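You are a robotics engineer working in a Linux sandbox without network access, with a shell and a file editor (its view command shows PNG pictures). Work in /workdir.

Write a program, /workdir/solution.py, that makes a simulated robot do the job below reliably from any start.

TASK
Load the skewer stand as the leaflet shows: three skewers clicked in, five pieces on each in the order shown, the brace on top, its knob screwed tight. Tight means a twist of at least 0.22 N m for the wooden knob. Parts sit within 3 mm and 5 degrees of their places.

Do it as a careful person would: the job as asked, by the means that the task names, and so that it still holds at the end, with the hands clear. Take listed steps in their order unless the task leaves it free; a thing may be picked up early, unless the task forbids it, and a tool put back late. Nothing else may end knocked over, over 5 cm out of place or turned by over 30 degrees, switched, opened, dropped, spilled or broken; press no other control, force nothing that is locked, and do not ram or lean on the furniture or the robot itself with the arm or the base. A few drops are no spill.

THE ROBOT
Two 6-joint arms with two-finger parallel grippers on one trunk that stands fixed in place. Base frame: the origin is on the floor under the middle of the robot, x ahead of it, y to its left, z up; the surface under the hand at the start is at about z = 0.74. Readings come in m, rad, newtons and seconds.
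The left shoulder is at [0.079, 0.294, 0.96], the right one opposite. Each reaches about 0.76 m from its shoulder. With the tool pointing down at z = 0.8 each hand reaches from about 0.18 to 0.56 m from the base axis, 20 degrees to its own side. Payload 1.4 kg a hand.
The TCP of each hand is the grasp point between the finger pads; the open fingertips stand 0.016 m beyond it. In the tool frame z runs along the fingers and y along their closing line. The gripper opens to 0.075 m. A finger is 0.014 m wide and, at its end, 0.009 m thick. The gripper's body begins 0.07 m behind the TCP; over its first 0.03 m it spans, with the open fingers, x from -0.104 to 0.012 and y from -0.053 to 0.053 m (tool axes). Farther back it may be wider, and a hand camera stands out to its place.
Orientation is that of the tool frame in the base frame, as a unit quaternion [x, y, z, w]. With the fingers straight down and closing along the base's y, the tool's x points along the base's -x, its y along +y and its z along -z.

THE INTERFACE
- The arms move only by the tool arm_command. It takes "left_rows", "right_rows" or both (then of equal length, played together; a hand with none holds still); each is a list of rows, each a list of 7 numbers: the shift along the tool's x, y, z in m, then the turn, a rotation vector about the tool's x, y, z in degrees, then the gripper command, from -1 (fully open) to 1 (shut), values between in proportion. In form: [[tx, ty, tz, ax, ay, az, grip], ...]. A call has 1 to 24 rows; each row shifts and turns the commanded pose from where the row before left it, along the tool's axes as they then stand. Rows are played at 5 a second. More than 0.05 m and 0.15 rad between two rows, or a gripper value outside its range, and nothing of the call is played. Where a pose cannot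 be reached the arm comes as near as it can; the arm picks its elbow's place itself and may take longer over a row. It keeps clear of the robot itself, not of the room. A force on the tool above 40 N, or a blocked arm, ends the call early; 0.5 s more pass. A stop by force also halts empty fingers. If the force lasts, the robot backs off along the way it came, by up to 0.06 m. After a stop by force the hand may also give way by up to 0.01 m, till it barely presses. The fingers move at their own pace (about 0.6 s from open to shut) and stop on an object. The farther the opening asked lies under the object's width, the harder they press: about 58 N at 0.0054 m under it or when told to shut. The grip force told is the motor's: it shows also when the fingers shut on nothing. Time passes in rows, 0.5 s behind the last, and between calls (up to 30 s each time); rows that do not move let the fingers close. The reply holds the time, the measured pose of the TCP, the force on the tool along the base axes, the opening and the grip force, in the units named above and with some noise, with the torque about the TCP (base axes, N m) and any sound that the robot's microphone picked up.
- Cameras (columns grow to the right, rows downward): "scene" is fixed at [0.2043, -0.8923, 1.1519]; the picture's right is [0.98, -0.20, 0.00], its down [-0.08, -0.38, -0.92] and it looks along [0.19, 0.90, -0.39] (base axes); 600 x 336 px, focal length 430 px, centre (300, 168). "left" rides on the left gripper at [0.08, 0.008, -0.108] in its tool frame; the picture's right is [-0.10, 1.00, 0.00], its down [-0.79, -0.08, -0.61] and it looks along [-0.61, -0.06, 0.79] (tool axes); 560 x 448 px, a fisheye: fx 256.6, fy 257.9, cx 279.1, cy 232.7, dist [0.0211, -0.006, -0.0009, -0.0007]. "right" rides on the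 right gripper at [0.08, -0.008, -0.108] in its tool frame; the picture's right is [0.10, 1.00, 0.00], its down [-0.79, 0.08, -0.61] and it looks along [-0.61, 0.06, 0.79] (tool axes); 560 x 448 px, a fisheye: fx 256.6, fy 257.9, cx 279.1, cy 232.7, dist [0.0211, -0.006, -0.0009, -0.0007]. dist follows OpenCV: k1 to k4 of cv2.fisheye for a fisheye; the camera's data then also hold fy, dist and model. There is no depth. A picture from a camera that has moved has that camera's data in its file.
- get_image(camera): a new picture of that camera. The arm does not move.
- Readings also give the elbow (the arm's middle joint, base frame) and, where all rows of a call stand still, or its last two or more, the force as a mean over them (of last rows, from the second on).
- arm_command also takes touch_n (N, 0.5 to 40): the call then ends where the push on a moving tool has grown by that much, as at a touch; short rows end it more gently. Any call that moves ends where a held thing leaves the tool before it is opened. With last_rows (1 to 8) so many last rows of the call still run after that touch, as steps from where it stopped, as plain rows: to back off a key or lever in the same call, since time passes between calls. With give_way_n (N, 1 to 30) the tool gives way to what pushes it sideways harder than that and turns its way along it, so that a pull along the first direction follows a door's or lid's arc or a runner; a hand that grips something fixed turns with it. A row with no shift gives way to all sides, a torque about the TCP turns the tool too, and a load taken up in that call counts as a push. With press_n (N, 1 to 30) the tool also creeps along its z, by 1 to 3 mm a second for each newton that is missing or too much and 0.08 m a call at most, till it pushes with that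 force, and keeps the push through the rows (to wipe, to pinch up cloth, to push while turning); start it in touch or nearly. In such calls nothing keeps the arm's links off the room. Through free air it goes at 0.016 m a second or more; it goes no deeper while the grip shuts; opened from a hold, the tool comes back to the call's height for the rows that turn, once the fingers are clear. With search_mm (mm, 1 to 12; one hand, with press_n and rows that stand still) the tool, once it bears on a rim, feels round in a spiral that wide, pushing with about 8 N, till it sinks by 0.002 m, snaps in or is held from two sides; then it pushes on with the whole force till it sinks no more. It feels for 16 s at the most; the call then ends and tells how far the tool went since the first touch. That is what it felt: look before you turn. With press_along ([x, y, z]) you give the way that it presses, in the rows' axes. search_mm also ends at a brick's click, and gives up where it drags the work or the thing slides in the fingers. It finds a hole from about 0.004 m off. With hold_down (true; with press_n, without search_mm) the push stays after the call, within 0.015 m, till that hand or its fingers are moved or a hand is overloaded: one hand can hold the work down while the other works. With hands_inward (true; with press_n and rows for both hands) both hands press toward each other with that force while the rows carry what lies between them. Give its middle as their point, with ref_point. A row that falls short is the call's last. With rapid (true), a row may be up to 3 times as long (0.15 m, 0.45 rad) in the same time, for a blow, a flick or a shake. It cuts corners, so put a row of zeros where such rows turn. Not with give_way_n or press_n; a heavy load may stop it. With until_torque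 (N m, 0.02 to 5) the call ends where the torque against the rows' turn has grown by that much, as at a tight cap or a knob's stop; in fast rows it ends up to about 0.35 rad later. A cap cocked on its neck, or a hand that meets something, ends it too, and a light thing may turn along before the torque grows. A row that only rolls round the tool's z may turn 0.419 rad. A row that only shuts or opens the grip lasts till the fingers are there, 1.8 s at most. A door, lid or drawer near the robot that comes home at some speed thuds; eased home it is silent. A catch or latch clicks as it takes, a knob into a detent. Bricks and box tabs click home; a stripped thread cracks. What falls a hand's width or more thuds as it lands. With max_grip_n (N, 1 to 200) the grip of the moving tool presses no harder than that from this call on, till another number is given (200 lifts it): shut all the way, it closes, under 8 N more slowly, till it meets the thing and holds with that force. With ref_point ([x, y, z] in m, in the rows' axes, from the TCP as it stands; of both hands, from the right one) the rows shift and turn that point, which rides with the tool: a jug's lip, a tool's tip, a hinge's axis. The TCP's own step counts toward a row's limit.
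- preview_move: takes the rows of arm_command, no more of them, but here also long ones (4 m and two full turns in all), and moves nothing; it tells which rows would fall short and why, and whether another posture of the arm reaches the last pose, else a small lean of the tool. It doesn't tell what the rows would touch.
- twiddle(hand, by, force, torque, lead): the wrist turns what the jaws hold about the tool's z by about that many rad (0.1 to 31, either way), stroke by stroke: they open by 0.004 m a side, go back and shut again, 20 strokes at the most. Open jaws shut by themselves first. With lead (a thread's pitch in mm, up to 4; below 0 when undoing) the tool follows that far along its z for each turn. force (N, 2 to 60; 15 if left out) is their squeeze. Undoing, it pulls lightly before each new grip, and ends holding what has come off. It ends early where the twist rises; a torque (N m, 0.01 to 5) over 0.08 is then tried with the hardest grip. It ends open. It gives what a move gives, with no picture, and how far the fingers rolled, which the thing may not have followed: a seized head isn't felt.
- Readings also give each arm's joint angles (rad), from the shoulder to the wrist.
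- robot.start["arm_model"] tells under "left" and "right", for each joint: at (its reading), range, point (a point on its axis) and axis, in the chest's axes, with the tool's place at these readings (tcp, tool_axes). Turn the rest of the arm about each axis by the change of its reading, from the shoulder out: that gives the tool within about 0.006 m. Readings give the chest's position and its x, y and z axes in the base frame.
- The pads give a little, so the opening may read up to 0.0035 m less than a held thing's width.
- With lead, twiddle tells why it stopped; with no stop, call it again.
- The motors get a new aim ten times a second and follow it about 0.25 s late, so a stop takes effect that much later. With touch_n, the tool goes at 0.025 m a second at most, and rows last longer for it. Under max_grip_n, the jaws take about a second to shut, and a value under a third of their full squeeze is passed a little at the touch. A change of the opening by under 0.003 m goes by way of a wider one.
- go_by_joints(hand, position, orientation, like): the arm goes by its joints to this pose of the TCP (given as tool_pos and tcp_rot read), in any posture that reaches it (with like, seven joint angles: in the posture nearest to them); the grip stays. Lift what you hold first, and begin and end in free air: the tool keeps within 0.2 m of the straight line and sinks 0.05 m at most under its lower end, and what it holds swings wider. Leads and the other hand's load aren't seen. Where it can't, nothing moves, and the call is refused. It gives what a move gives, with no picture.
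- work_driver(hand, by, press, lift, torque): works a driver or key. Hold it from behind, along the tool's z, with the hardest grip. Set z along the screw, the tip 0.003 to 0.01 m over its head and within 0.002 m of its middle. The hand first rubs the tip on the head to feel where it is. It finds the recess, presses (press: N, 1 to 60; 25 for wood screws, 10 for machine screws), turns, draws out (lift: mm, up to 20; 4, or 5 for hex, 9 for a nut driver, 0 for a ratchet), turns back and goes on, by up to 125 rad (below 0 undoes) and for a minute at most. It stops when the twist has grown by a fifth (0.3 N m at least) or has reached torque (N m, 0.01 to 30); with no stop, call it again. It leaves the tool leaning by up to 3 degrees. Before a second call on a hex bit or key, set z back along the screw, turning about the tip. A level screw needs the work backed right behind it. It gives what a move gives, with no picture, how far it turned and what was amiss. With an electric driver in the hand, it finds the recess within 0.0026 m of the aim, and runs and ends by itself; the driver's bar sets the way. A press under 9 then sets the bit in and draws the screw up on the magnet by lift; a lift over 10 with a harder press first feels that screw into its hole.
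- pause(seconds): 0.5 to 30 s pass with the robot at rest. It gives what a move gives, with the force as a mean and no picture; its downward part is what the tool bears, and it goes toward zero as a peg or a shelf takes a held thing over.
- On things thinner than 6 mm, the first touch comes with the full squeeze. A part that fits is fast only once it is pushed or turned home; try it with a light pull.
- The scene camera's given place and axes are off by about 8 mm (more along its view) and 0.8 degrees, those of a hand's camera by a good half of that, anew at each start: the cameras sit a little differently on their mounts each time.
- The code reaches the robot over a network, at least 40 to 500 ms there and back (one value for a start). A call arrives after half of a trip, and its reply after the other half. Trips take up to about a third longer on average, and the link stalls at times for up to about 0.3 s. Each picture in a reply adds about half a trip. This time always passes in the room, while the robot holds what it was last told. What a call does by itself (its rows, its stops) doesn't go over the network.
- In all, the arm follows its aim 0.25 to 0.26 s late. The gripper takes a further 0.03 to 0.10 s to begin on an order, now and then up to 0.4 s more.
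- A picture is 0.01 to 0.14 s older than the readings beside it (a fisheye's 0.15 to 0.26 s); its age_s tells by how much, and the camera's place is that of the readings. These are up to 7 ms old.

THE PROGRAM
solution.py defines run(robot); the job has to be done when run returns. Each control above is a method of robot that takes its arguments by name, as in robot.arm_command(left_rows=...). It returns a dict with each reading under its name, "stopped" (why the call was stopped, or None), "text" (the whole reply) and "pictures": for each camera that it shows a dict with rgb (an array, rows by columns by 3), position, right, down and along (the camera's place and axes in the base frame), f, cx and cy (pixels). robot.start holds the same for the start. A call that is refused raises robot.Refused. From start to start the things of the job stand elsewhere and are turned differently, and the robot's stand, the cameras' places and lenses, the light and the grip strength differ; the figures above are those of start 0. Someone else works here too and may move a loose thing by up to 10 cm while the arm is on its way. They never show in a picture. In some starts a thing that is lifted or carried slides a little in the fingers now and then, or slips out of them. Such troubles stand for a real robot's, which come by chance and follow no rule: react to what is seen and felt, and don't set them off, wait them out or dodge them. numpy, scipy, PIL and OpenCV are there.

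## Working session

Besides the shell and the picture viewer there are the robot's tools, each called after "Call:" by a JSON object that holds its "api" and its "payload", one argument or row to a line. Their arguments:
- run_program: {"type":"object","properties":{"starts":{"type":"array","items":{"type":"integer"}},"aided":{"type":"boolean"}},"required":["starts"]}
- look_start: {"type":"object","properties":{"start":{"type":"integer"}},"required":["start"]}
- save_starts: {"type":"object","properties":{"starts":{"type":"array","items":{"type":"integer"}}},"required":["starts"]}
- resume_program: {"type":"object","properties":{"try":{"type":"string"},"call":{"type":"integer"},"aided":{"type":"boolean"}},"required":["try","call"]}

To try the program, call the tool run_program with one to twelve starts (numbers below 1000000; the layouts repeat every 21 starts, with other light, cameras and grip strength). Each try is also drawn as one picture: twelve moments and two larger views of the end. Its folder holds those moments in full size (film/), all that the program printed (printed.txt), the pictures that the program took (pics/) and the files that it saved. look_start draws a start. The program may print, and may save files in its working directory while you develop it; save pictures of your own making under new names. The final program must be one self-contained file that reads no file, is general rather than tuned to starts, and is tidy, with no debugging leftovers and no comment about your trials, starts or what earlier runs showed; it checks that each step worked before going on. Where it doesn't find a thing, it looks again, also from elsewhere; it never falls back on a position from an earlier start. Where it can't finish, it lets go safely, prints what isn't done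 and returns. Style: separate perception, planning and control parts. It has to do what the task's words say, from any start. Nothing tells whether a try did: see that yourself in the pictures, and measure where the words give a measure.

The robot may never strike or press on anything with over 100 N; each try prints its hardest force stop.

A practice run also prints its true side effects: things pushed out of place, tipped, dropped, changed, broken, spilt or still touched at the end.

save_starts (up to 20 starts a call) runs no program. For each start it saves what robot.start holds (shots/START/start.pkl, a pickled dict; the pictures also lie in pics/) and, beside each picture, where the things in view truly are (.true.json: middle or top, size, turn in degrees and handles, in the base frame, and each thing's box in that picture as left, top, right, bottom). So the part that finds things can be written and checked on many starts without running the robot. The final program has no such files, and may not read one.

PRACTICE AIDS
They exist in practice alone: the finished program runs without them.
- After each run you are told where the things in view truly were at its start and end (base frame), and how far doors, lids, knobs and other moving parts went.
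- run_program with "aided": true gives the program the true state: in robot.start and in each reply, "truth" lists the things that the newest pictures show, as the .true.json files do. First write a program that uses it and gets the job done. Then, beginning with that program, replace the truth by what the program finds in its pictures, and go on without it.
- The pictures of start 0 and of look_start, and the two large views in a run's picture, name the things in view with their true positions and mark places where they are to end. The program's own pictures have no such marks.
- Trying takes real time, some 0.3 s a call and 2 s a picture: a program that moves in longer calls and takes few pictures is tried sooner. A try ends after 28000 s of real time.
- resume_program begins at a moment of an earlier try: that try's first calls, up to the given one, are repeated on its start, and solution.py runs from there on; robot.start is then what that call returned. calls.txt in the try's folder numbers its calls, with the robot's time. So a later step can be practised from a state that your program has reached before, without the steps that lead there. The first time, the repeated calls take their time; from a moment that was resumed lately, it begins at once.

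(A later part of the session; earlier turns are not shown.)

```bash
cd /workdir/dev; sed -n 330,640p m4_things.py
```

```text
        for kin, error in zip(arms, errors):
            own = np.array([view.kin is kin for view in views])
            tool = kin.true_pose(q[own], error)
            tools.p[own], tools.R[own] = tool.p, tool.R
        return errors, (tools @ mounts).nudged(strays.reshape(-1, 6) * slack), places.nudged(moves.reshape(-1, 6) * freedom)

    def misses(x):
        _, cameras, poses = unpack(x)
        relative = (cameras[:, None].inverse() @ poses[None])[seen_in, part_of]
        return np.sum(unit(relative.point(points)) * planes, 1)

    start = np.concatenate([*(kin.error / Kinematics.ERROR_SPREAD for kin in arms), np.zeros(6 * len(views + landmarks))])
    errors, cameras, poses = unpack(descend(misses, start, reach, len(points))[0])
    for kin, error in zip(arms, errors):
        kin.error = error
    for i, view in enumerate(views):
        view.pose = cameras[i]
    for j, mark in enumerate(landmarks):
        mark.pose = poses[j]


def calibrate(views):
    """Finds the arms' joint errors from the survey; returns the poses of the stand and the boards."""
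    parts, guesses, matches = RIM_PARTS + SOCKET_PARTS, [], []
    for i, view in enumerate(views):
        guess = guess_stand(view)
        fit = guess and fit_from_afar(view, parts, guess, (0.02, 4 * DEG), (12, 8, 4, 2))
        if fit and fit.agreement > 0.55:
            guesses.append(guess)
            matches.append((i, 0, trace(view, fit.pose, parts, 2)))
    arms = list(dict.fromkeys(views[i].kin for i, *_ in matches))
    if len(arms) < 2:
        return None, {}
    stand = Landmark(parts, on_table(np.median([guess.p for guess in guesses], 0), bearing(guesses[0].R[:, 0])))
    for reach in (60, 4):
        adjust(views, [stand], arms, reach, matches)
    return register(views, stand, arms)


def register(views, stand, arms=()):
    """Makes the views agree on the stand (a landmark), the boards and the pieces; returns the first two's poses."""
    boards = {name: find_board(views, name) for name in BOARD_SIZES}
    boards = {name: Landmark(board_parts(name), pose) for name, pose in boards.items() if pose}
    landmarks = [stand, *boards.values()]
    adjust(views, landmarks, arms, 6)
    for kind, at, shown in gather(views, PIECES, stand.pose)[:15]:
        fit = max((fit_pose(shown, kind.parts, Pose(at, about(2, yaw * DEG)), (0.006, 0.005, 1e-4, 25 * DEG), (5, 3))
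                   for yaw in ((0, 30, 60) if kind.symmetry else (0,))), key=lambda fit: fit.support)
        if len(shown) > 2 and fit.agreement > 0.6:
            landmarks.append(Landmark(kind.parts, fit.pose, (0.02, 3 * MM, 1e-4, 5 * DEG)))
    for reach in (3, 2):
        adjust(views, landmarks, arms, reach)
    return stand.pose, {name: board.pose for name, board in boards.items()}


def colour_share(views, kind, pose):
    """How much of a thing's middle shows its colour in most views; not a number where it is out of sight."""
    points = pose.points(0.6 * kind.parts[0].body)
    shares = [view.at(kind.name, points[view.sees(points)]).mean() for view in views if view.sees(points).mean() > 0.7]
    return np.median(shares) if shares else np.nan


def refit(view, kind, pose, spread, frame=None):
    """A thing from close by; spread is how far it may have shifted (mm) and turned (degrees) in frame."""
    spread = np.array(spread) * np.repeat([MM, DEG], 3)
    return track(view, kind.close_up(view, pose), pose, frame or Pose(pose.p), spread, kind in PIECES)


def fit_in_hand(view, load):
    """How a thing sits in the jaws: mostly as it was taken, but it may have slid down or pivoted."""
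    tool, pose = view.tool, view.tool @ load.taken
    across = unit(np.cross(tool.R[:, 1], pose.axis))
    grip = Pose(tool.point(ANCHOR), np.transpose([across, np.cross(pose.axis, across), pose.axis]))

    def best(starts, spread):
        fits = [refit(view, load.kind, grip @ Pose(-drop * MM * UP, about(1, pivot * DEG)) @ grip.inverse() @ pose,
                      spread, grip) for pivot, drop in starts]
        return max(fits, key=lambda fit: fit.agreement)

    if load.kind is SKEWER:
        fit = best([(0, 0)], (1.2, 1, 1.5, 2, 3, 1) if load.bumped else (1.2, 1, 5, 2, 0.7, 1))
    else:
        fit = best([(0, 0)], (1.8, 1.5, 3, 3, 4, 6))
    if fit.agreement < 0.62:
        slid = best([(0, 8), (0, 16), (-12, 0), (12, 0), (-26, 0), (26, 0)], (3, 1.5, 5, 3, 8, 10))
        fit = slid if slid.agreement > fit.agreement + 0.1 else fit
    return fit


class Scene:
    """What is known of the table: the fixed things, the loose ones, and what the stand carries so far."""

    def __init__(self, views, stand, boards):
        self.stand, self.boards = stand, boards
        self.leaflet = find_leaflet(views, stand)
        self.loose, self.fitted = [], []
        self.take_stock(views)

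    def of_kind(self, kind):
        return [thing for thing in self.loose if thing.kind is kind]

    def lacking(self, kind):
        """How many things of a kind are yet to go on the stand."""
        return WANTED[kind] - sum(thing.kind is kind for thing in self.fitted)

    @property
    def next_kind(self):
        return next((kind for kind in WANTED if self.lacking(kind)), None)

    def seats(self, kind):
        """Where on the stand, in its frame, the things of a kind that are lacking belong."""
        if kind in (BRACE, KNOB):
            return [(SHOULDER_TOP if kind is BRACE else BRACE_TOP) * UP - kind.foot]
        return [at + self.stack_top(socket) * UP - kind.foot * (kind in PIECES) for socket, at in enumerate(SOCKETS)
                if all(thing.kind is not kind for thing in self.on_socket(socket))]

    def on_socket(self, socket):
        """The skewer and the pieces on a socket, from the bottom up."""
        return [thing for thing in self.fitted if norm(thing.pose.p[:2] - SOCKETS[socket, :2]) < 0.01]

    def stack_top(self, socket):
        return COLLAR_TOP + sum(thing.kind.height for thing in self.on_socket(socket)[1:])

    def brace_on_peg(self):
        return any(norm(thing.pose.p - (self.boards["wood"] @ PEG).p) < 0.015 for thing in self.of_kind(BRACE))

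    def over_edge(self, at):
        """How far a point lies outside the nearest board, seen from above."""
        return min((abs(pose.inverse().point(at)[:2]) - np.array(BOARD_SIZES[name]) * MM / 2).max()
                   for name, pose in self.boards.items())

    def by_edge(self, at):
        """Whether a thing near at has a board's edge, the tray's rim or a socket to lean on."""
        from_rim = norm((at - self.stand.p)[:2]) - 0.104
        return min(abs(self.over_edge(at)), abs(from_rim), norm((at - self.stand.points(SOCKETS))[:, :2]).min() - 0.01) < 0.022

    def levels(self, at):
        """The heights of the surfaces on which a thing near at may rest, the lowest first."""
        if norm((at - self.stand.p)[:2]) < 0.1:
            return [TABLE + TRAY]
        return [TABLE] * int(self.over_edge(at) > -0.012) + [TABLE + BOARD] * int(self.over_edge(at) < 0.008)

    def settled(self, pose):
        """The pose with a slight tilt taken out: what doesn't lean clearly, or has no edge to lean on, lies flat."""
        upright, limit = np.sign(pose.axis[2]) * UP, (9 if self.by_edge(pose.p) else 16) * DEG
        flat = Pose(pose.p, turn_onto(pose.axis, upright) @ pose.R)
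        return flat if angle_between(pose.axis, upright) < limit else pose

    def grounded(self, view, kind, pose):
        """The pose, slid along the line of sight (which one view tells least well) toward resting on what is below."""
        bottom, sight = pose.points(kind.body)[:, 2].min(), unit(pose.p - view.pose.p)
        gap = min((bottom - level for level in self.levels(pose.p)), key=abs)
        return pose.shifted(-gap * sight[2] / (0.25 + sight[2] ** 2) * sight) if kind.skin and abs(gap) < 0.009 else pose

    def stand_parts(self):
        """The outline of the stand as it now is."""
        parts = RIM_PARTS + POST_PARTS
        for socket, at in enumerate(SOCKETS):
            count, collar = len(self.on_socket(socket)), at + COLLAR_TOP * UP
            shaft = Part(None, SHAFT + collar, self.stack_top(socket) + 6 * MM)
            bare = Part("steel", SKEWER.parts[0].body + collar)
            parts = parts + ([SOCKET_PARTS[socket]], [shaft, bare], [shaft])[min(count, 2)]
        if not self.lacking(BRACE):
            parts = [part for part in parts if part is not POST_PARTS[2]] + [Part(None, lathe((3.65, 170), (3.65, 181.9)))]
            parts += [Part(part.material, part.body + SHOULDER_TOP * UP) for part in BRACE.parts]
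        return parts

    def stand_in(self, view):
        """The stand's pose as one view has it, or None if it isn't where it was."""
        fit = fit_pose([self.past_the_stacks(view)], self.stand_parts(), self.stand,
                       (4 * MM, 3 * MM, 0.25 * DEG, 0.25 * DEG), (8, 4, 2, 2))
        print('    stand', fit.x[:3] / MM, fit.x[3:] / DEG, 'agree %.2f' % fit.agreement)  #DEV
        return fit.pose if fit.agreement > 0.35 else None

    def past_the_stacks(self, view):
        """The view without the pieces on the skewers."""
        return view.without([(self.stand @ thing.pose).points(1.1 * thing.kind.body)
                             for thing in self.fitted if thing.kind in PIECES])

    def past_the_stand(self, view):
        """The view without the stand's post, its sockets and what it carries."""
        bodies = [part.body for part in POST_PARTS + SOCKET_PARTS]
        bodies += [thing.pose.points(1.15 * part.body) for thing in self.fitted for part in thing.kind.parts]
        return view.without([self.stand.points(body) for body in bodies])

    def past_the_others(self, view, thing):
        """The view without the stand and the pieces that lie nearer than a thing."""
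        distance = norm(thing.pose.p - view.pose.p) - 0.01
        return self.past_the_stand(view).without([other.pose.points(1.15 * other.kind.body) for other in self.loose
                                                  if other.kind.skin and norm(other.pose.p - view.pose.p) < distance])

    def renew(self, views):
        """Finds everything anew, from views that cover the table."""
        self.follow_stand(views)
        masked = [self.past_the_stacks(view) for view in views]
        self.stand, boards = register(masked, Landmark(self.stand_parts(), self.stand, (0.01, 1e-5, 1e-5, DEG)))
        self.boards.update(boards)
        for view, registered in zip(views, masked):
            view.pose = registered.pose
        self.take_stock(views)

    def follow_stand(self, views):
        """Finds the stand again, wherever it has been moved to."""
        def pattern(x, y):
            return np.sign(0.105 - np.hypot(x, y)) * (np.hypot(x, y) < 0.125)

        middle = best_match(*plan_view(views, "dark", 0.012, 0.004), pattern, 0.13, [0.0])[1].p
        guesses = [on_table(middle, bearing(self.stand.R[:, 0]) + yaw * DEG) for yaw in range(-48, 61, 12)]
        fits = [fit_pose(views, self.stand_parts(), guess, (0.008, 1e-5, 1e-5, 5 * DEG), (8, 4, 2))
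                for guess in [self.stand, *guesses]]
        best = max(fits, key=lambda fit: fit.support * (1 + 0.1 * (fit is fits[0])))
        print('    follow stand', (best.pose.p - self.stand.p) / MM, [round(fit.agreement, 2) for fit in fits])  #DEV
        if best.agreement > 0.3:
            self.stand = best.pose

    def take_stock(self, views):
        """Finds all the loose things anew, and any piece that has fallen onto its skewer."""
        kind = self.next_kind
        if kind in PIECES:
            self.fitted += [Thing(kind, Pose(at)) for at in self.seats(kind)
                            if colour_share(views, kind, self.stand @ Pose(at)) > 0.5]
        views, known = [self.past_the_stand(view) for view in views], self.loose
        self.loose = find_brace(views) if self.lacking(BRACE) else []
        if self.lacking(SKEWER):
            self.loose += find_skewers(views, self.boards["wood"])
        for kinds in (PIECES, [KNOB]):
            self.look_for(views, kinds)
        for thing in known:
            if len(self.of_kind(thing.kind)) < self.lacking(thing.kind) and self._vacant(thing.kind, thing.pose.p):
                self.loose.append(thing)

    def look_for(self, views, kinds):
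        """Adds the pieces or the knob that the views show where none is known."""
        finds = []
        for kind, at, shown in gather(views, [kind for kind in kinds if self.lacking(kind)], self.stand):
            paper = self.leaflet.inverse().point(at)
            if (paper[0] < 0.005 or abs(paper[1]) > 0.22) and self._vacant(kind, at):
                score, pose = resting_poses(shown[:5], kind, at, self.levels(at), self.by_edge(at))[0]
                finds.append((score + 0.1 * len(shown[:4]), score, Thing(kind, self.settled(pose))))
        for attested, score, thing in sorted(finds, key=lambda find: -find[0]):
            surplus = len(self.of_kind(thing.kind)) >= self.lacking(thing.kind)
            if (score > 0.9 if surplus else attested > 0.8) and self._vacant(thing.kind, thing.pose.p):
                self.loose.append(thing)
                print('    new', thing.kind.name, thing.pose.p / MM, 'tilt %.0f score %.2f %.0f' % (angle_between(thing.pose.axis, UP) / DEG, score, (attested - score) * 10))  #DEV

    def _vacant(self, kind, at):
        return all(norm((thing.pose.p - at)[:2]) > (0.032 if kind is KNOB else 0.022)
                   for thing in self.loose if thing.kind.skin or thing.kind is kind)

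    def update(self, view):
        """Drops the things that a view shows to be gone, and adds those that it shows anew."""
        view = self.past_the_stand(view)
        near = sorted((thing for thing in self.loose if thing.kind.skin), key=lambda thing: norm(thing.pose.p - view.pose.p))
        unhidden = view
        for thing in near:
            if colour_share([unhidden], thing.kind, thing.pose) < 0.1 and norm(thing.pose.p - view.pose.p) < 0.33:
                print('    gone', thing.kind.name, thing.pose.p / MM)  #DEV
                self.loose.remove(thing)
            else:
                unhidden = unhidden.without([thing.pose.points(thing.kind.body)])
        self.look_for([view], PIECES + [KNOB])

    def examine(self, view, thing):
        """Refits a loose thing from close by, and drops it if it isn't there or is something else."""
        kind, view = thing.kind, self.past_the_others(view, thing)
        spread = (5, 5, 2, 1, 1, 1) if kind is SKEWER else (5, 5, 2, 4, 4, 5)
        starts = [thing.pose]
        if kind.skin:
            spots = [at for _, at in spot(view, [kind]) if norm(at - thing.pose.p) < 0.03]
            at = min(spots, key=lambda at: norm(at - thing.pose.p), default=thing.pose.p)
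            starts += [kind.like(pose, thing.pose)
                       for _, pose in resting_poses([view], kind, at, self.levels(at), self.by_edge(at))]
        fits = [refit(view, kind, start, spread) for start in starts]
        print('    ways', ['%.0f: %.2f' % (angle_between(fit.pose.axis, UP) / DEG, fit.agreement) for fit in fits])  #DEV

        def merit(fit):
            unpropped = 0.5 < abs(fit.pose.axis[2]) < 0.96 and not self.by_edge(fit.pose.p)
            return fit.agreement + 0.07 * (fit is fits[0]) + 0.15 * (hole_evidence([view], kind, fit.pose) - unpropped)

        fit = max(fits, key=merit)
        was = thing.pose  #DEV
        thing.pose = fit.pose if kind is BRACE else self.grounded(view, kind, self.settled(fit.pose))
        print('    examine', (thing.pose.p - was.p) / MM, 'tilt %.0f agree %.2f' % (angle_between(fit.pose.axis, UP) / DEG, fit.agreement))  #DEV
        outline = silhouette(view, fit.pose, 0.85 * kind.body)[1]
        looks = [piece for piece in PIECES if kind in PIECES and piece.matches(view, outline)]
        if fit.agreement < 0.3 or looks and kind not in looks:
            print('    looks', [k.name for k in looks], view.skin(outline))  #DEV
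            self.loose.remove(thing)
            self.loose += [Thing(other, thing.pose) for other in looks if other is not kind and self.lacking(other)]

    def shows(self, view, thing):
        """Whether a view bears out that a thing is in its place on the stand."""
        pose = (self.stand_in(view) or self.stand) @ thing.pose
        if thing.kind.skin:
            share = colour_share([view], thing.kind, pose)
            print('    shows', share)  #DEV
            return not share < 0.2
        fit = refit(view, thing.kind, pose, (1, 1, 2, 2, 2, 2))
        print('    shows', fit.x[:3] / MM, fit.x[3:] / DEG, 'agree %.2f' % fit.agreement)  #DEV
        return fit.agreement > 0.25
```

```bash
cd /workdir/dev; cat m5_plan.py
```

```text
# ======================================================================================
# Planning
# ======================================================================================

HOVER = 50 * MM
LIFT = 30 * MM
OVERHEAD = 22 * MM
LEAD_IN = 5 * MM
LEAST = 1.5 * MM
TILTS = np.array([-40, -30, -20, -10, 0, 10, 18, 25, 32, 38, 44, 50, 57, 64]) * DEG

# The tilts (degrees) at which things may be let go on the table so that they come to rest at the first of them.
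UPRIGHT = {**{kind: (0, 12, 24) for kind in PIECES}, BRACE: (0,), KNOB: (0, 8, 15)}
LYING = {KNOB: (70, 85, 100), SKEWER: (87, 65, 45)}


def hand_spheres(gap):
    """Spheres (x, y, z, radius) in the tool frame that enclose the fingers, the gripper and its camera."""
    rows = [(11.5, 4.5, -2.5, 2.5, 2), (4, 4.5, -10, 2.5, 3), (-5, 5, -18, 2, 3), (-16, 7, -28, 0, 3),
            (-30, 9, -46, -2, 4), (-46, 12, -66, -5, 4), (-60, 13, -88, -5, 5)]
    fingers = [(x, side * (gap / 2 / MM + r), z, r)
               for z, r, *span in rows for x in np.linspace(*span) for side in (-1, 1)]
    body = [(x, y, -82, 12) for x in np.linspace(-92, 0, 6) for y in np.linspace(-41, 41, 6)]
    back = [(x, y, -105, 20) for x in (-80, -44, -8) for y in (-30, 0, 30)] + [(-44, 0, -140, 40)]
    camera = [(87, 0, -117, 26), (55, 0, -118, 18), (25, 0, -115, 18)]
    return np.array(fingers + body + back + camera) * MM


def carried_spheres(kind, held):
    return np.c_[held.points(kind.pucks[:, :3]), np.hypot(*kind.pucks[:, 3:].T)]


def upright_pucks(kind, pose):
    """Upright cylinders (x, y, z, radius, half height) that enclose a thing at pose."""
    radius, half = kind.pucks[:, 3:].T
    rise, lean = abs(pose.axis[2]), norm(pose.axis[:2])
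    return np.c_[pose.points(kind.pucks[:, :3]), np.hypot(radius, half * lean), half * rise + radius * lean]


class Obstacles:
    """What the arm has to keep clear of: the table and the boards below, and everything that stands on them."""

    def __init__(self, scene, without=()):
        stand = np.array([(0, 0, 91, 5, 91), (0, 0, 152, 10, 3)] + [(*at[:2] / MM, 13, 10.5, 13) for at in SOCKETS]) * MM
        pucks = [np.c_[scene.stand.points(stand[:, :3]), stand[:, 3:]]]
        pucks += [upright_pucks(thing.kind, thing.pose) for thing in scene.loose if thing not in without]
        pucks += [upright_pucks(thing.kind, scene.stand @ thing.pose) for thing in scene.fitted]
        self.pucks, self.tray = np.vstack(pucks), scene.stand.p
        self.boards = [(pose, np.r_[np.array(BOARD_SIZES[name]) * MM / 2, BOARD]) for name, pose in scene.boards.items()]
        slope = about(1, -55 * DEG)
        self.boxes = [(Pose([0, 0, 0.4]), (0.165, 0.42, 0.4)), (Pose([0, 0, 1.0]), (0.11, 0.2, 0.4)),
                      (scene.leaflet @ Pose(slope @ [0.15, 0, -0.05], slope), (0.15, 0.215, 0.05)),
                      (scene.boards["wood"] @ Pose([0.1025, 0, 0.02]), (0.017, 0.082, 0.011))]
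        if not scene.brace_on_peg():
            self.boxes.append((scene.boards["wood"] @ PEG, (0.012, 0.012, 0.02)))

    @staticmethod
    def _from_boxes(boxes, points):
        outside = np.array([abs((points - pose.p) @ pose.R) - half for pose, half in boxes])
        return (norm(np.maximum(outside, 0)) + np.minimum(outside.max(-1), 0)).min(0)

    def gaps(self, centres, radii):
        """For each set of spheres, its least distance from the floor and from everything else."""
        x, y, z = np.moveaxis(centres, -1, 0).astype(np.float32)
        radius, height = np.hypot(x - self.tray[0], y - self.tray[1]), z - TABLE
        floor = np.minimum(height - TRAY * (radius < 0.104), self._from_boxes(self.boards, centres))
        rim = np.hypot(radius - 0.104, np.maximum(height - 0.0145, 0)) - 0.004
        rest = np.minimum(rim, self._from_boxes(self.boxes, centres))
        low, high = centres.reshape(-1, 3).min(0) - 0.09, centres.reshape(-1, 3).max(0) + 0.09
        extent = self.pucks[:, [3, 3, 4]]
        near = np.all((self.pucks[:, :3] + extent > low) & (self.pucks[:, :3] - extent < high), 1)
        for px, py, pz, radius, half in self.pucks[near].astype(np.float32):
            out, over = np.sqrt((x - px) ** 2 + (y - py) ** 2) - radius, abs(z - pz) - half
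            rest = np.minimum(rest, np.where((out > 0) & (over > 0), np.sqrt(out ** 2 + over ** 2), np.maximum(out, over)))
        return (floor - radii).min(-1), (rest - radii).min(-1)

    def arm_gaps(self, kin, q, spheres):
        centres = np.concatenate([kin.true_pose(q).points(spheres[:, :3]), kin.forearm(q)], -2)
        return self.gaps(centres, np.r_[spheres[:, 3], [0.042] * 4])


def via_postures(kin, ends):
    """Postures that a route may pass through: the ends, lifted and drawn in, and a scatter between them."""
    tools = kin.true_pose(ends)
    inward = unit((kin.base - tools.p) * [1, 1, 0])
    shifts = np.array([rise * UP + back * inward for rise in (0.02, 0.05, 0.1, 0.16, 0.23) for back in (0, 0.05, 0.12)])
    lifted, room = kin.readings_for(tools[None].shifted(shifts))
    chance = np.random.default_rng(0)
    blend = np.clip(chance.uniform(-0.3, 1.3, (250, 1)), 0, 1)
    scatter = chance.normal([0, -0.2, -0.1, 0, 0, 0], [0.2, 0.25, 0.3, 0.3, 0.1, 0.1], (250, 6))
    scatter += ends[0] + blend * (ends[1] - ends[0])
    usable = (kin.inverse(kin.forward(scatter))[1] > 0.1) & (kin.forward(scatter).axis[:, 2] < -0.2)
    return np.vstack([ends, lifted[room > 0.05], scatter[usable]])


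def route(kin, start, goal, obstacles, spheres, margin):
    """Postures by which the arm gets from start to goal, or None.

    Away from the ends it keeps the margin, and twice that over the floor, where something unseen may lie.
    """
    ends = np.array([start, goal])
    tight, places = np.array(obstacles.arm_gaps(kin, ends, spheres)) - 2 * MM, kin.true_pose(ends).p
    margins = np.array([[2 * margin], [margin]])

    def free(q):
        away = norm(kin.true_pose(q).p[:, None] - places)
        least = np.minimum((tight[:, None] + 9 * margin * away).min(-1), margins)
        return np.all(obstacles.arm_gaps(kin, q, spheres) > least, 0)

    nodes = via_postures(kin, ends)
    nodes = nodes[free(nodes) | (np.arange(len(nodes)) < 2)]
    points = kin.true_pose(nodes).p
    lengths = 0.05 + norm(points[:, None] - points) + 0.1 * abs(nodes[:, None] - nodes).max(-1)
    checked = set()
    for _ in range(250):
        before = dijkstra(lengths, indices=1, return_predecessors=True)[1]
        way = [0]
        while way[-1] > 1 or len(way) == 1:
            way.append(before[way[-1]])
        if way[-1] < 0:
            break
        for a, b in zip(way, way[1:]):
            if (a, b) not in checked and not free(np.linspace(nodes[a], nodes[b], int(lengths[a, b] / 0.015))).all():
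                lengths[a, b] = lengths[b, a] = np.inf
                break
            checked.add((a, b))
        else:
            return nodes[way[1:]]
    return None


def strain(kin, obstacles, stops, spheres, least=LEAST):
    """What it costs to pass through tool poses (the last array dimension); infinite where it can't be done."""
    q, room = kin.readings_for(stops)
    room = room.min(-1)
    cost = np.full(room.shape, np.inf)
    within = (room > 0.04 + 10 * least) & (stops.axis[..., 0, 2] < -0.2)
    if within.any():
        floor, rest = (gap.min(-1) for gap in obstacles.arm_gaps(kin, q[within], spheres))
        cost[within] = np.where(np.minimum(floor, rest) > least, 0, np.inf) + (
            ramp(room[within], 0.4, 0.05) ** 2 + 1.5 * kin.stretch(q[within]).max(-1) ** 2
            + 0.3 * ramp(floor, 0.008, 0) + 3 * ramp(rest, 0.012, 0) ** 2
            + 0.05 * np.sum((q[within][:, 0, 4:] - Kinematics.SQUARE[4:]) ** 2, -1))
    return cost


def holds(kind):
    """Tool poses in a thing's own frame that grip it, and a cost for each."""
    sectors = np.arange(0, 120, 15) * DEG if kind is BRACE else [0.0]
    tilt, tip, azimuth = (a.ravel() for a in np.meshgrid(TILTS, kind.tips, sectors))
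    R = leaning(azimuth, tilt)
    height = tip + 6 * MM * np.cos(tilt) + 7 * MM * abs(np.sin(tilt))
    hold = Pose(height[:, None] * UP - R @ ANCHOR, R)
    cost = (tilt / (50 * DEG)) ** 2 + 2 * ramp(abs(tilt), 50 * DEG, 64 * DEG) + 20 * (tip - kind.tips.min())
    if kind is KNOB:
        from_below = Pose(-3 * MM * UP, about(0, np.pi)) @ hold
        return Pose(np.vstack([hold.p, from_below.p]), np.vstack([hold.R, from_below.R])), np.tile(cost, 2)
    return hold, cost


def squared(kind, held, gap):
    """A thing's pose in the tool frame once the jaws have centred it and, as far as their gap tells, laid it square."""
    gripped = held.inverse().point(ANCHOR) * UP
    R = turn_onto(held.axis, held.axis * [1, 0, 1]) @ held.R
    if kind in PIECES and kind.symmetry:
        turns = np.arange(-45, 46, 3) * DEG
        spans = np.ptp((R @ about(2, turns))[:, 1] @ kind.body.T, axis=1)
        R = R @ about(2, turns[(abs(spans - MM - gap) + 0.003 * abs(turns)).argmin()])
    return Pose(held.point(gripped) * [1, 0, 1] - R @ gripped, R)


def backed_off(tool, distance):
    return tool.shifted(-distance * tool.axis)


def grasping(kin, obstacles, kind, grasps, least=LEAST):
    """What it costs to come in along the fingers, to grip and to lift."""
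    stops = backed_off(grasps[..., None], np.array([0, 0.4, 1, 0])[:, None] * HOVER)
    return strain(kin, obstacles, stops.shifted(np.outer([0, 0, 0, LIFT], UP)), hand_spheres(kind.opening), least)


def picking(kin, obstacles, thing, hold):
    """For each hold, the best tool pose that takes the thing so, and its cost."""
    grasps = (thing.pose @ thing.kind.sides)[None] @ hold[:, None]
    costs = grasping(kin, obstacles, thing.kind, grasps) + thing.kind.skews
    return grasps[np.arange(len(costs)), costs.argmin(1)], costs.min(1)


# Where a thing is to go. ways holds its poses, by alternative and by stop on the way down, and costs what
# it costs to let go there. On the stand, seat is its last pose in the stand's frame and mouth the height
# at which its foot meets its mate; on the table both are None.
Goal = collections.namedtuple("Goal", "ways costs seat mouth")


def placing(kin, obstacles, kind, hold, goal, least=LEAST):
    """For each hold, the thing's first and last pose on its best way to the goal, and the cost."""
    stops = goal.ways[None] @ hold[:, None, None]
    costs = strain(kin, obstacles, stops[..., None], hand_spheres(kind.opening), least)
    costs = np.maximum.accumulate(costs, -1) + goal.costs
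    way, stop = np.unravel_index(costs.reshape(len(costs), -1).argmin(1), costs.shape[1:])
    return goal.ways[way, 0], goal.ways[way, stop], costs.min((1, 2))


def stand_goal(scene, kind, at, mouth, rises, turns=0.0):
    """The goal with its seat at a point of the stand; the thing may be let go at the given rises above it."""
    entry = mouth - at[2] - kind.foot[2]
    stops = Pose(np.outer([entry + OVERHEAD, entry - LEAD_IN, *rises], UP), about(2, np.asarray(turns)))
    ways = (scene.stand @ Pose(at) @ spins(kind.symmetry * (kind is BRACE)))[:, None] @ stops[None]
    return Goal(ways, np.r_[np.inf, np.inf, 15 * np.array(rises)], Pose(at), mouth)


def open_goals(scene, kind):
    """The places on the stand at which a thing of the kind is still wanted."""
    goals, tip = [], COLLAR_TOP + SKEWER_LENGTH
    for at in scene.seats(kind):
        if kind in PIECES:
            threaded = tip - at[2] - kind.height / 2 - 8 * MM
            goals.append(stand_goal(scene, kind, at, tip, np.linspace(threaded, max(threaded - 0.06, 4 * MM), 5)))
        elif kind is KNOB:
            goal = stand_goal(scene, kind, at, STUD_TOP, [7.5 * MM] * 3, np.array([0, 0, -30, -60, -90]) * DEG)
            goals.append(goal._replace(costs=np.r_[[np.inf] * 4, 0]))
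        else:
            goals.append(stand_goal(scene, kind, at, STUD_TOP if kind is BRACE else SOCKET_TOP, [0]))
    return goals


def lowest(kind, R):
    """The height of a thing's lowest point over its origin, in the attitudes R."""
    return (R[..., 2, :] @ np.vstack([kind.body, kind.foot]).T).min(-1)


def table_goals(scene, kind, without=(), lying=False):
    """Free places where a thing can be set down, the roomiest first."""
    tilts = np.array((LYING if lying else UPRIGHT)[kind]) * DEG
    attitudes = (spins(0).R[:, None] @ about(1, np.union1d(tilts, -tilts))).reshape(-1, 3, 3)
    costs = 3 * abs(angle_between(attitudes[..., 2], UP) - tilts[0])[:, None] + [np.inf, 0]
    middle = (kind.body[:, 2].max() + kind.body[:, 2].min()) / 2 * UP
    origins = -(attitudes @ middle) * [1, 1, 0] - np.outer(lowest(kind, attitudes), UP)
    obstacles, reach, spots = Obstacles(scene, without), norm(kind.body - middle).max(), []
    for x, y in itertools.product(np.arange(0.22 + reach, 0.54, 0.035), np.arange(-0.53 + reach, 0.4, 0.035)):
        at = np.array([x, y, TABLE])
        at[2], distance = scene.levels(at)[-1], norm((at - scene.stand.p)[:2])
        room = obstacles.gaps(np.array([[at + 0.015 * UP]]), reach)[1][0]
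        if room > 0.012 and abs(scene.over_edge(at)) > min(reach, 0.03) + 0.005 and distance > 0.11:
            spots.append((min(room, 0.06) - 0.2 * distance, at))
    places = []
    for _, at in sorted(spots, key=lambda spot: -spot[0]):
        places += [at] * all(norm(at - other) > 0.06 for other in places)
    return [Goal(Pose(at + origins, attitudes)[:, None].shifted(np.outer([LIFT, 0], UP)), costs, None, None)
            for at in places[:20]]


def rested(kind, pose):
    """How a thing comes to rest that is let go on the table at pose."""
    tilt = LYING[kind][0] * DEG if kind in LYING and angle_between(pose.axis, UP) > 35 * DEG else 0.0
    R = turn_onto(pose.axis, np.cos(tilt) * UP + np.sin(tilt) * unit(pose.axis * [1, 1, 0])) @ pose.R
    return Pose(pose.p + (lowest(kind, pose.R) - lowest(kind, R)) * UP, R)


# One hand takes thing with the tool at grasp, that is by hold, and lets go of it at the pose end of goal.
Transfer = collections.namedtuple("Transfer", "cost side thing grasp hold goal end")


def transfers(kins, scene, things, goals, without=()):
    """For each pair of a thing and the index of a goal, the cheapest transfer, where there is any."""
    kind, found = things[0].kind, {}
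    hold, awkward = holds(kind)
    for side, kin in kins.items():
        picks = [picking(kin, Obstacles(scene, [thing, *without]), thing, hold) for thing in things]
        usable = np.flatnonzero(np.any([np.isfinite(cost) for _, cost in picks], 0))
        for index, goal in enumerate(goals if len(usable) else ()):
            gone = things if len(things) == 1 else []
            _, ends, place = placing(kin, Obstacles(scene, [*gone, *without]), kind, hold[usable], goal)
            for thing, (grasps, pick) in zip(things, picks):
                total = (awkward + pick)[usable] + place
                best = total.argmin()
                if total[best] < found.get((thing, index), [np.inf])[0]:
                    found[thing, index] = Transfer(total[best], side, thing, grasps[usable[best]], hold[usable[best]],
                                                   goal, ends[best])
    return found


def cheapest(options):
    return min(filter(None, options), key=lambda option: option.cost, default=None)


def direct_transfer(kins, scene, things, goals):
    """The first step of the cheapest way to bring things to goals, each with one hand and one grip, or None."""
    found = transfers(kins, scene, things, goals)
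    slots = [*range(len(goals)), *[None] * (len(things) - len(goals))]
    plans = [[found[pair] for pair in zip(things, order) if pair in found] for order in set(itertools.permutations(slots))]
    return cheapest(min(plans, key=lambda plan: sum(step.cost - 20 for step in plan)))


def detour(kins, scene, thing, goals):
    """The cheapest transfer to a place on the table from which the thing can go on to one of the goals, or None.

    A knob on its head is turned over in two goes, so it only has to get as far as lying on its side.
    """
    kind, best = thing.kind, None
    upturned = kind is KNOB and thing.pose.axis[2] < -0.5
    firsts = transfers(kins, scene, [thing], table_goals(scene, kind, [thing], upturned)).values()
    goals = table_goals(scene, kind, [thing])[:5] if upturned else goals
    for first in sorted(firsts, key=lambda first: first.cost):
        if best and best.cost < first.cost + 1:
            break
        onward = cheapest(transfers(kins, scene, [Thing(kind, rested(kind, first.end))], goals, [thing]).values())
        if onward and (best is None or first.cost + onward.cost < best.cost):
            best = first._replace(cost=first.cost + onward.cost)
    return best


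def clearing(kins, scene, thing):
    """A transfer that takes away the nearest piece or the knob that hinders the taking of a thing, or None."""
    near = sorted((other for other in scene.loose if other is not thing and other.kind.skin),
                  key=lambda other: norm(other.pose.p - thing.pose.p))[:4]

    def ways(gone):
        return sum(np.isfinite(picking(kin, Obstacles(scene, [thing, *gone]), thing, holds(thing.kind)[0])[1]).sum()
                   for kin in kins.values())

    for other in sorted(near, key=lambda other: -ways([other])):
        if ways(near) > ways([]):
            away = cheapest(transfers(kins, scene, [other], table_goals(scene, other.kind)[:8]).values())
            if away:
                return away
    return None


def next_transfer(kins, scene, kind):
    """What to move next so that a thing of the kind gets to the stand, or None."""
    things, goals = scene.of_kind(kind), open_goals(scene, kind)
    best = direct_transfer(kins, scene, things, goals) if things else None
    if best and kind is KNOB and best.thing.pose.axis[2] < 0.9:
        best = best._replace(cost=best.cost + 10)
    if kind is not SKEWER and (best is None or best.cost > 5):
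        detours = [detour(kins, scene, thing, goals) for thing in ([best.thing] if best else things)]
        best = cheapest([best and best._replace(cost=best.cost - 1), *detours])
    return best or cheapest(clearing(kins, scene, thing) for thing in things)


def best_stroke(kins, scene, knob):
    """The hand, its first pose and the angle of the longest clockwise stroke round the knob, or None."""
    azimuths, best = np.arange(270, -271, -10) * DEG, (0.0, None)
    obstacles, spheres = Obstacles(scene), hand_spheres(KNOB.opening)
    for (side, kin), tilt in itertools.product(kins.items(), np.arange(0, 31, 5) * DEG):
        R = leaning(azimuths, tilt)
        tools = Pose(knob - 7 * MM * UP - R @ ANCHOR, R)
        usable = np.isfinite(strain(kin, obstacles, tools[:, None].shifted(np.outer([0, -0.008, 0.02], UP)), spheres))
        edges = np.flatnonzero(np.diff(np.r_[0, usable, 0])).reshape(-1, 2)
        for first, after in edges:
            spare = max(0, after - first - 20) // 2
            angle = azimuths[first + spare] - azimuths[after - 1 - spare]
            if angle - 2 * tilt > best[0]:
                best = (angle - 2 * tilt, (side, tools[first + spare], angle))
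    return best[1]
```

```bash
cd /workdir/dev; cat m6_arm.py; cat rec.py
```

```text
# ======================================================================================
# Control
# ======================================================================================

class Arm:
    """Drives one arm along joint paths, making up for the friction in its joints.

    The joints' commanded angles can't be read: aim is an estimate of them, and doubt its variance.
    """

    DEAD_BAND = np.array([5, 11, 11, 7, 7, 6]) * 1e-3
    WIDEST = 0.075

    def __init__(self, robot, side, readings):
        self.robot, self.side, self.readings = robot, side, readings
        self.kin = Kinematics(readings["arm_model"][side], np.array(readings["chest position"], float))
        self.aim, self.doubt = self.q, np.full(6, 0.005 ** 2)
        self.opening = self.WIDEST
        self.heard = ""

    def read(self, name):
        return np.array(self.readings[f"{self.side}_{name}"], float)

    @property
    def q(self):
        return self.read("joint angles")[self.kin.joints]

    @property
    def gap(self):
        return float(self.read("finger_gap"))

    def send(self, steps, **options):
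        """Plays steps (shift and turn in the tool's axes) with the present opening; returns why it was stopped, or None."""
        grip, rows = float(np.clip(1 - 2 * self.opening / self.WIDEST, -1, 1)), []
        for shift, spin in np.reshape(steps, (-1, 2, 3)):
            count = 1 + int(max(norm(shift) / 0.049, norm(spin) / 0.148))
            rows += [[*map(float, np.r_[turn(-spin * i / count) @ shift, spin / DEG] / count), grip] for i in range(count)]
        for first in range(0, len(rows), 24):
            reply = self.robot.arm_command(**{self.side + "_rows": rows[first:first + 24]}, **options)
            self.readings.update(reply)
            self.heard += " ".join(line for line in reply["text"].splitlines() if line.startswith("heard"))
            for line in reply["text"].splitlines():  #DEV
                if not line.startswith(('left_', 'right_', 'chest', 'left j', 'right j', 'clock', 'stops so far', 'taken')): print('    >', self.robot.n, line[:110])  #DEV
            if reply["stopped"]:
                return reply["stopped"]
        return None

    def jaws(self, opening, **options):
        self.opening = opening
        self.send(np.zeros(6), **options)

    def paced(self, path, stride):
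        """The path cut into rows of at most stride, with a gentle start and end."""
        dense = np.vstack([np.linspace(a, b, 20, endpoint=False) for a, b in zip(path, path[1:])] + [path[-1]])
        tool = self.kin.forward(dense)
        swing = norm(turn_vector(np.swapaxes(tool.R[:-1], 1, 2) @ tool.R[1:]))
        bend = abs(np.diff(dense[:, 2])) / np.interp(self.kin.stretch(dense[1:]), [0, 0.25, 1], [0.16, 0.07, 0.025])
        cost = np.r_[0, np.cumsum(np.max([norm(np.diff(tool.p, axis=0)) / stride, swing / 0.12, bend], 0) + 1e-9)]
        count = int(np.ceil(cost[-1] + 1.2)) if cost[-1] > 0.3 else 1
        pace = np.ones(count)
        pace[0], pace[-1] = 0.5, 0.3
        at = np.cumsum(pace) / pace.sum() * cost[-1]
        return np.stack([np.interp(at, cost, joint) for joint in dense.T], 1)

    def follow(self, goals, touching=False, **options):
        """Takes the joint readings through goals, one a row; returns why it was stopped, or None.

        A joint moves only once its aim leads it by the dead band, so the aims run ahead of the goals.
        A stretched arm strays, so it is checked after fewer rows. A stop leaves the aim at the tool.
        """
        rows = 6 if self.kin.stretch(goals).max() > 0.25 else 22
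        for part in np.array_split(goals, -(-len(goals) // rows)):
            at, aims, run = self.q, [self.aim], np.zeros(6)
            lead, short = self.aim - at, abs(part[-1] - at) < 0.02
            for goal in part:
                step = (goal - at) * (abs(goal - at) > 1e-3)
                at, run = at + step, step + run * (np.sign(step) * run >= 0)
                lead = np.sign(run) * np.maximum(0.9 * self.DEAD_BAND, np.sign(run) * lead * short)
                aims.append(at + lead)
            aimed = self.kin.forward(np.array(aims + aims[-1:]))
            steps = aimed[:-1].inverse() @ aimed[1:]
            stopped = self.send(np.hstack([steps.p, turn_vector(steps.R)]), **options)
            if stopped:
                self.aim, self.doubt = self.q, np.full(6, 0.01 ** 2)
                return stopped
            self.aim = aims[-1]
            if not touching:
                self.correct_aim(lead, abs(run) > 0.03)
        return None

    def correct_aim(self, lead, moved):
        """In free air, a joint that has moved trails its aim by the dead band, and none by much more."""
        surprise = (self.q + lead - self.aim) * moved
        self.doubt = np.maximum(self.doubt + 0.001 ** 2, surprise ** 2 - 0.007 ** 2)
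        gain = self.doubt / (self.doubt + 0.004 ** 2) * moved
        limit = 1.3 * self.DEAD_BAND + 0.006
        self.aim, self.doubt = np.clip(self.aim + gain * surprise, self.q - limit, self.q + limit), self.doubt * (1 - gain)


class Hand(Arm):
    """An arm with its camera and its load (a thing with its pose in the tool frame), moved in terms of true poses."""

    def __init__(self, robot, side, readings):
        super().__init__(robot, side, readings)
        tool = Pose(self.read("tool_pos"), Rotation.from_quat(self.read("tcp_rot")).as_matrix())
        self.mount = tool.inverse() @ camera_pose(readings["pictures"][side])
        self.load = None

    @property
    def tool(self):
        return self.kin.true_pose(self.q)

    @property
    def foot(self):
        """Where the lowest point on the load's axis is."""
        return self.foot_at(self.q)

    def foot_at(self, q):
        return (self.kin.true_pose(q) @ self.load.pose).point(self.load.kind.foot)

    def grips(self, kind):
        return max(kind.width - 5 * MM, 0.4 * kind.width) < self.gap < kind.opening - 8 * MM

    def look(self):
        picture = self.robot.get_image(camera=self.side)["pictures"][self.side]
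        return View(picture, self.kin, self.q, self.mount, self.gap)

    def past_the_load(self, view):
        """The view without what the jaws hold."""
        parts = self.load.kind.parts if self.load else []
        return view.without([(view.tool @ self.load.pose).points(1.05 * part.body) for part in parts])

    def spheres(self):
        if self.load is None:
            return hand_spheres(max(self.gap, self.opening))
        return np.vstack([hand_spheres(self.gap), carried_spheres(self.load.kind, self.load.pose)])

    def through(self, postures, stride=0.04):
        legs = zip([self.q, *postures], postures)
        return self.follow(np.vstack([self.paced(np.array(leg), stride) for leg in legs]))

    def line(self, goal, stride=0.015, **options):
        """Moves the tool straight toward goal, as far as it reaches; returns why it was stopped, or None."""
        fractions = np.linspace(0, 1, 2 + int(norm(goal.p - self.tool.p) / 0.01))[1:]
        path, room = self.kin.readings_for(self.tool.toward(goal, fractions))
        path = path[np.minimum.accumulate(room) > 0.01]
        return self.follow(self.paced(np.vstack([self.q, path]), stride), **options) if len(path) else "out of reach"

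    def spin(self, tool, centre, angle, sink=0.0, stride=0.02, **options):
        """Takes the tool from the pose tool round the vertical through centre, sinking by sink on the way."""
        share = np.linspace(0, 1, 3 + int(abs(angle) / 0.15))
        poses = Pose(centre - np.outer(share * sink, UP), about(2, share * angle)) @ tool.shifted(-centre)
        path, room = self.kin.readings_for(poses)
        path = path[np.minimum.accumulate(room) > 0.01]
        return self.follow(self.paced(path, stride), **options) if len(path) > 1 else "out of reach"

    def nudge(self, shift, twist):
        """Moves the load's foot sideways by a little and twists it, with the wrist alone, which is the most exact."""
        probes = self.q + np.vstack([np.zeros(6), np.eye(6)[3:] * 1e-4])
        turned = self.kin.true_pose(probes).R
        moved = np.c_[self.foot_at(probes)[:, :2], turn_vector(turned @ turned[0].T)[:, 2]]
        weights = np.array([1, 1, 0.064 if twist else 0.002])
        step = np.linalg.lstsq((moved[1:] - moved[0]).T * 1e4 * weights[:, None], np.r_[shift[:2], twist] * weights, rcond=None)[0]
        self.follow(np.array([self.q + np.r_[0, 0, 0, step / max(1, abs(step).max() / 0.1)]]))

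    def dipped(self, height):
        """The posture with the load's foot at height. Where the shoulder alone takes it nearly straight there,
        the other joints are left as they are, since every joint that moves adds to the error."""
        drop, way = self.foot[2] - height, self.foot_at(self.q + np.eye(6)[1] * 0.02) - self.foot
        if norm(way[:2]) < 0.35 * abs(way[2]):
            return self.q - np.eye(6)[1] * 0.02 * drop / way[2]
        return self.kin.readings_for(self.tool.shifted(-drop * UP))[0]

    def dip(self, height, **options):
        return self.follow(np.linspace(self.q, self.dipped(height), 4)[1:], **options)

    def aim_at(self, mouth, tolerance, yaw=None):
        """Sets the load, a little above mouth, so that a dip takes its foot there, turned to yaw if that matters."""
        for _ in range(6):
            if not 2.5 * MM < self.foot[2] - mouth[2] < 16 * MM:
                self.dip(mouth[2] + 7 * MM)
            miss = (mouth - self.foot_at(self.dipped(mouth[2])))[:2]
            twist = 0.0 if yaw is None else wrap(yaw - bearing((self.tool @ self.load.pose).R[:, 0]), self.load.kind.symmetry)
            print('      aim', miss / MM, 'twist %.1f height %.1f' % (twist / DEG, (self.foot[2] - mouth[2]) / MM))  #DEV
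            if norm(miss) < tolerance and abs(twist) < 0.7 * DEG:
                break
            self.nudge(miss, twist)

    def lower(self, mouth, depth, force):
        """Lowers the load's foot to depth below mouth, or till it meets the force; returns how deep it got."""
        self.line(self.tool.shifted(mouth - depth * UP - self.foot), touching=True, touch_n=force)
        print('    lowered %.1f of %.1f' % ((mouth[2] - self.foot[2]) / MM, depth / MM), 'off', (self.foot - mouth)[:2] / MM, 'F', self.read('contact_force'), 'gap %.1f' % (self.gap / MM))  #DEV
        return mouth[2] - self.foot[2]

    def wind_up(self, centre, torque):
        """Twists what the jaws hold clockwise by small steps; returns the torque that it bears, up to about torque."""
        resting = self.read("moment")[2]
        for _ in range(12):
            self.spin(self.tool, centre, -0.017, touching=True)
            print('      twist %.2f' % (self.read("moment")[2] - resting), self.read("moment"), 'az %.1f' % (bearing(self.tool.R[:, 1]) / DEG))  #DEV
            if min(self.read("moment")[2], self.read("moment")[2] - resting) > torque:
                break
        return min(self.read("moment")[2], self.read("moment")[2] - resting)

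# ---- development only ----
import pickle, time, glob as _glob, os as _os
KINDS_ = {k.name: k for k in PIECES + [SKEWER, BRACE, KNOB]}
def _enc(o):
    if isinstance(o, Pose): return ('@pose', o.p.copy(), o.R.copy())
    if isinstance(o, Kind): return ('@kind', o.name)
    if isinstance(o, Thing): return ('@thing', {k: _enc(v) for k, v in o.__dict__.items()})
    if isinstance(o, list): return [_enc(v) for v in o]
    if isinstance(o, dict): return {k: _enc(v) for k, v in o.items()}
    if isinstance(o, np.ndarray): return o.copy()
    return o
def _dec(o):
    if isinstance(o, tuple) and o and isinstance(o[0], str):
        if o[0] == '@pose': return Pose(o[1], o[2])
        if o[0] == '@kind': return KINDS_[o[1]]
        if o[0] == '@thing':
            t = Thing.__new__(Load if 'taken' in o[1] else Thing); t.__dict__ = _dec(o[1]); return t
    if isinstance(o, list): return [_dec(v) for v in o]
    if isinstance(o, dict): return {k: _dec(v) for k, v in o.items()}
    return o
def snapshot(job):
    return dict(scene=job.scene and _enc(job.scene.__dict__),
                hands={s: _enc({**{k: v for k, v in h.__dict__.items() if k not in ('robot', 'readings', 'kin')}, 'error': h.kin.error, 'q': h.q, 'gap': h.gap}) for s, h in job.hands.items()})
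def restore(job, snap):
    job.scene = Scene.__new__(Scene); job.scene.__dict__ = _dec(snap['scene'])
    for s, h in job.hands.items():
        d = _dec(snap['hands'][s]); h.kin.error = d.pop('error'); d.pop('q'); d.pop('gap'); h.__dict__.update(d)
class Rec:
    def __init__(s, robot):
        s._r=robot; s.start=robot.start; s.Refused=robot.Refused; s.log=[('start',{},robot.start)]; s.tag=''; s.n=0; s.job=None
    def __getattr__(s,n):
        f=getattr(s._r,n)
        def g(**k):
            s.n+=1
            snap=s.job and snapshot(s.job)
            r=f(**k); s.log.append((n,dict(k,tag=s.tag,snap=snap),r)); return r
        return g
    def save(s):
        s.log.append(('end',dict(snap=s.job and snapshot(s.job)),{}))
        pickle.dump(s.log,open('log.pkl','wb'))
def resumed(robot, folder, call):
    """A job in the state it had after the given call of an earlier try."""
    log=pickle.load(open('/workdir/runs/%s/log.pkl'%folder,'rb'))
    now=robot.start; robot.start=log[0][2]; job=Job(robot); readings=job.hands['left'].readings
    for n,k,r in log[1:call+1]:
        if 'clock' in r: readings.update(r)
    restore(job,log[call+1][1]['snap']); robot.log=log[:call+1]; robot.n=call; robot.job=job
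    return job
_follow=Arm.follow
def _logged(self,goals,*p,**o):
    a=(self.q,self.aim-self.q,self.doubt.copy());r=_follow(self,goals,*p,**o)
    self.robot.log[-1][1]['follow']=(self.side,*a,goals,self.q,self.aim-self.q);return r
Arm.follow=_logged
np.set_printoptions(suppress=True,precision=2,linewidth=200)
_run=run
_init=Job.__init__
def _job_init(self,robot):
    _init(self,robot); robot.job=self
Job.__init__=_job_init
def main(robot): _run(robot)
def run(robot):
    robot=Rec(robot)
    try: main(robot)
    finally: robot.save()
```

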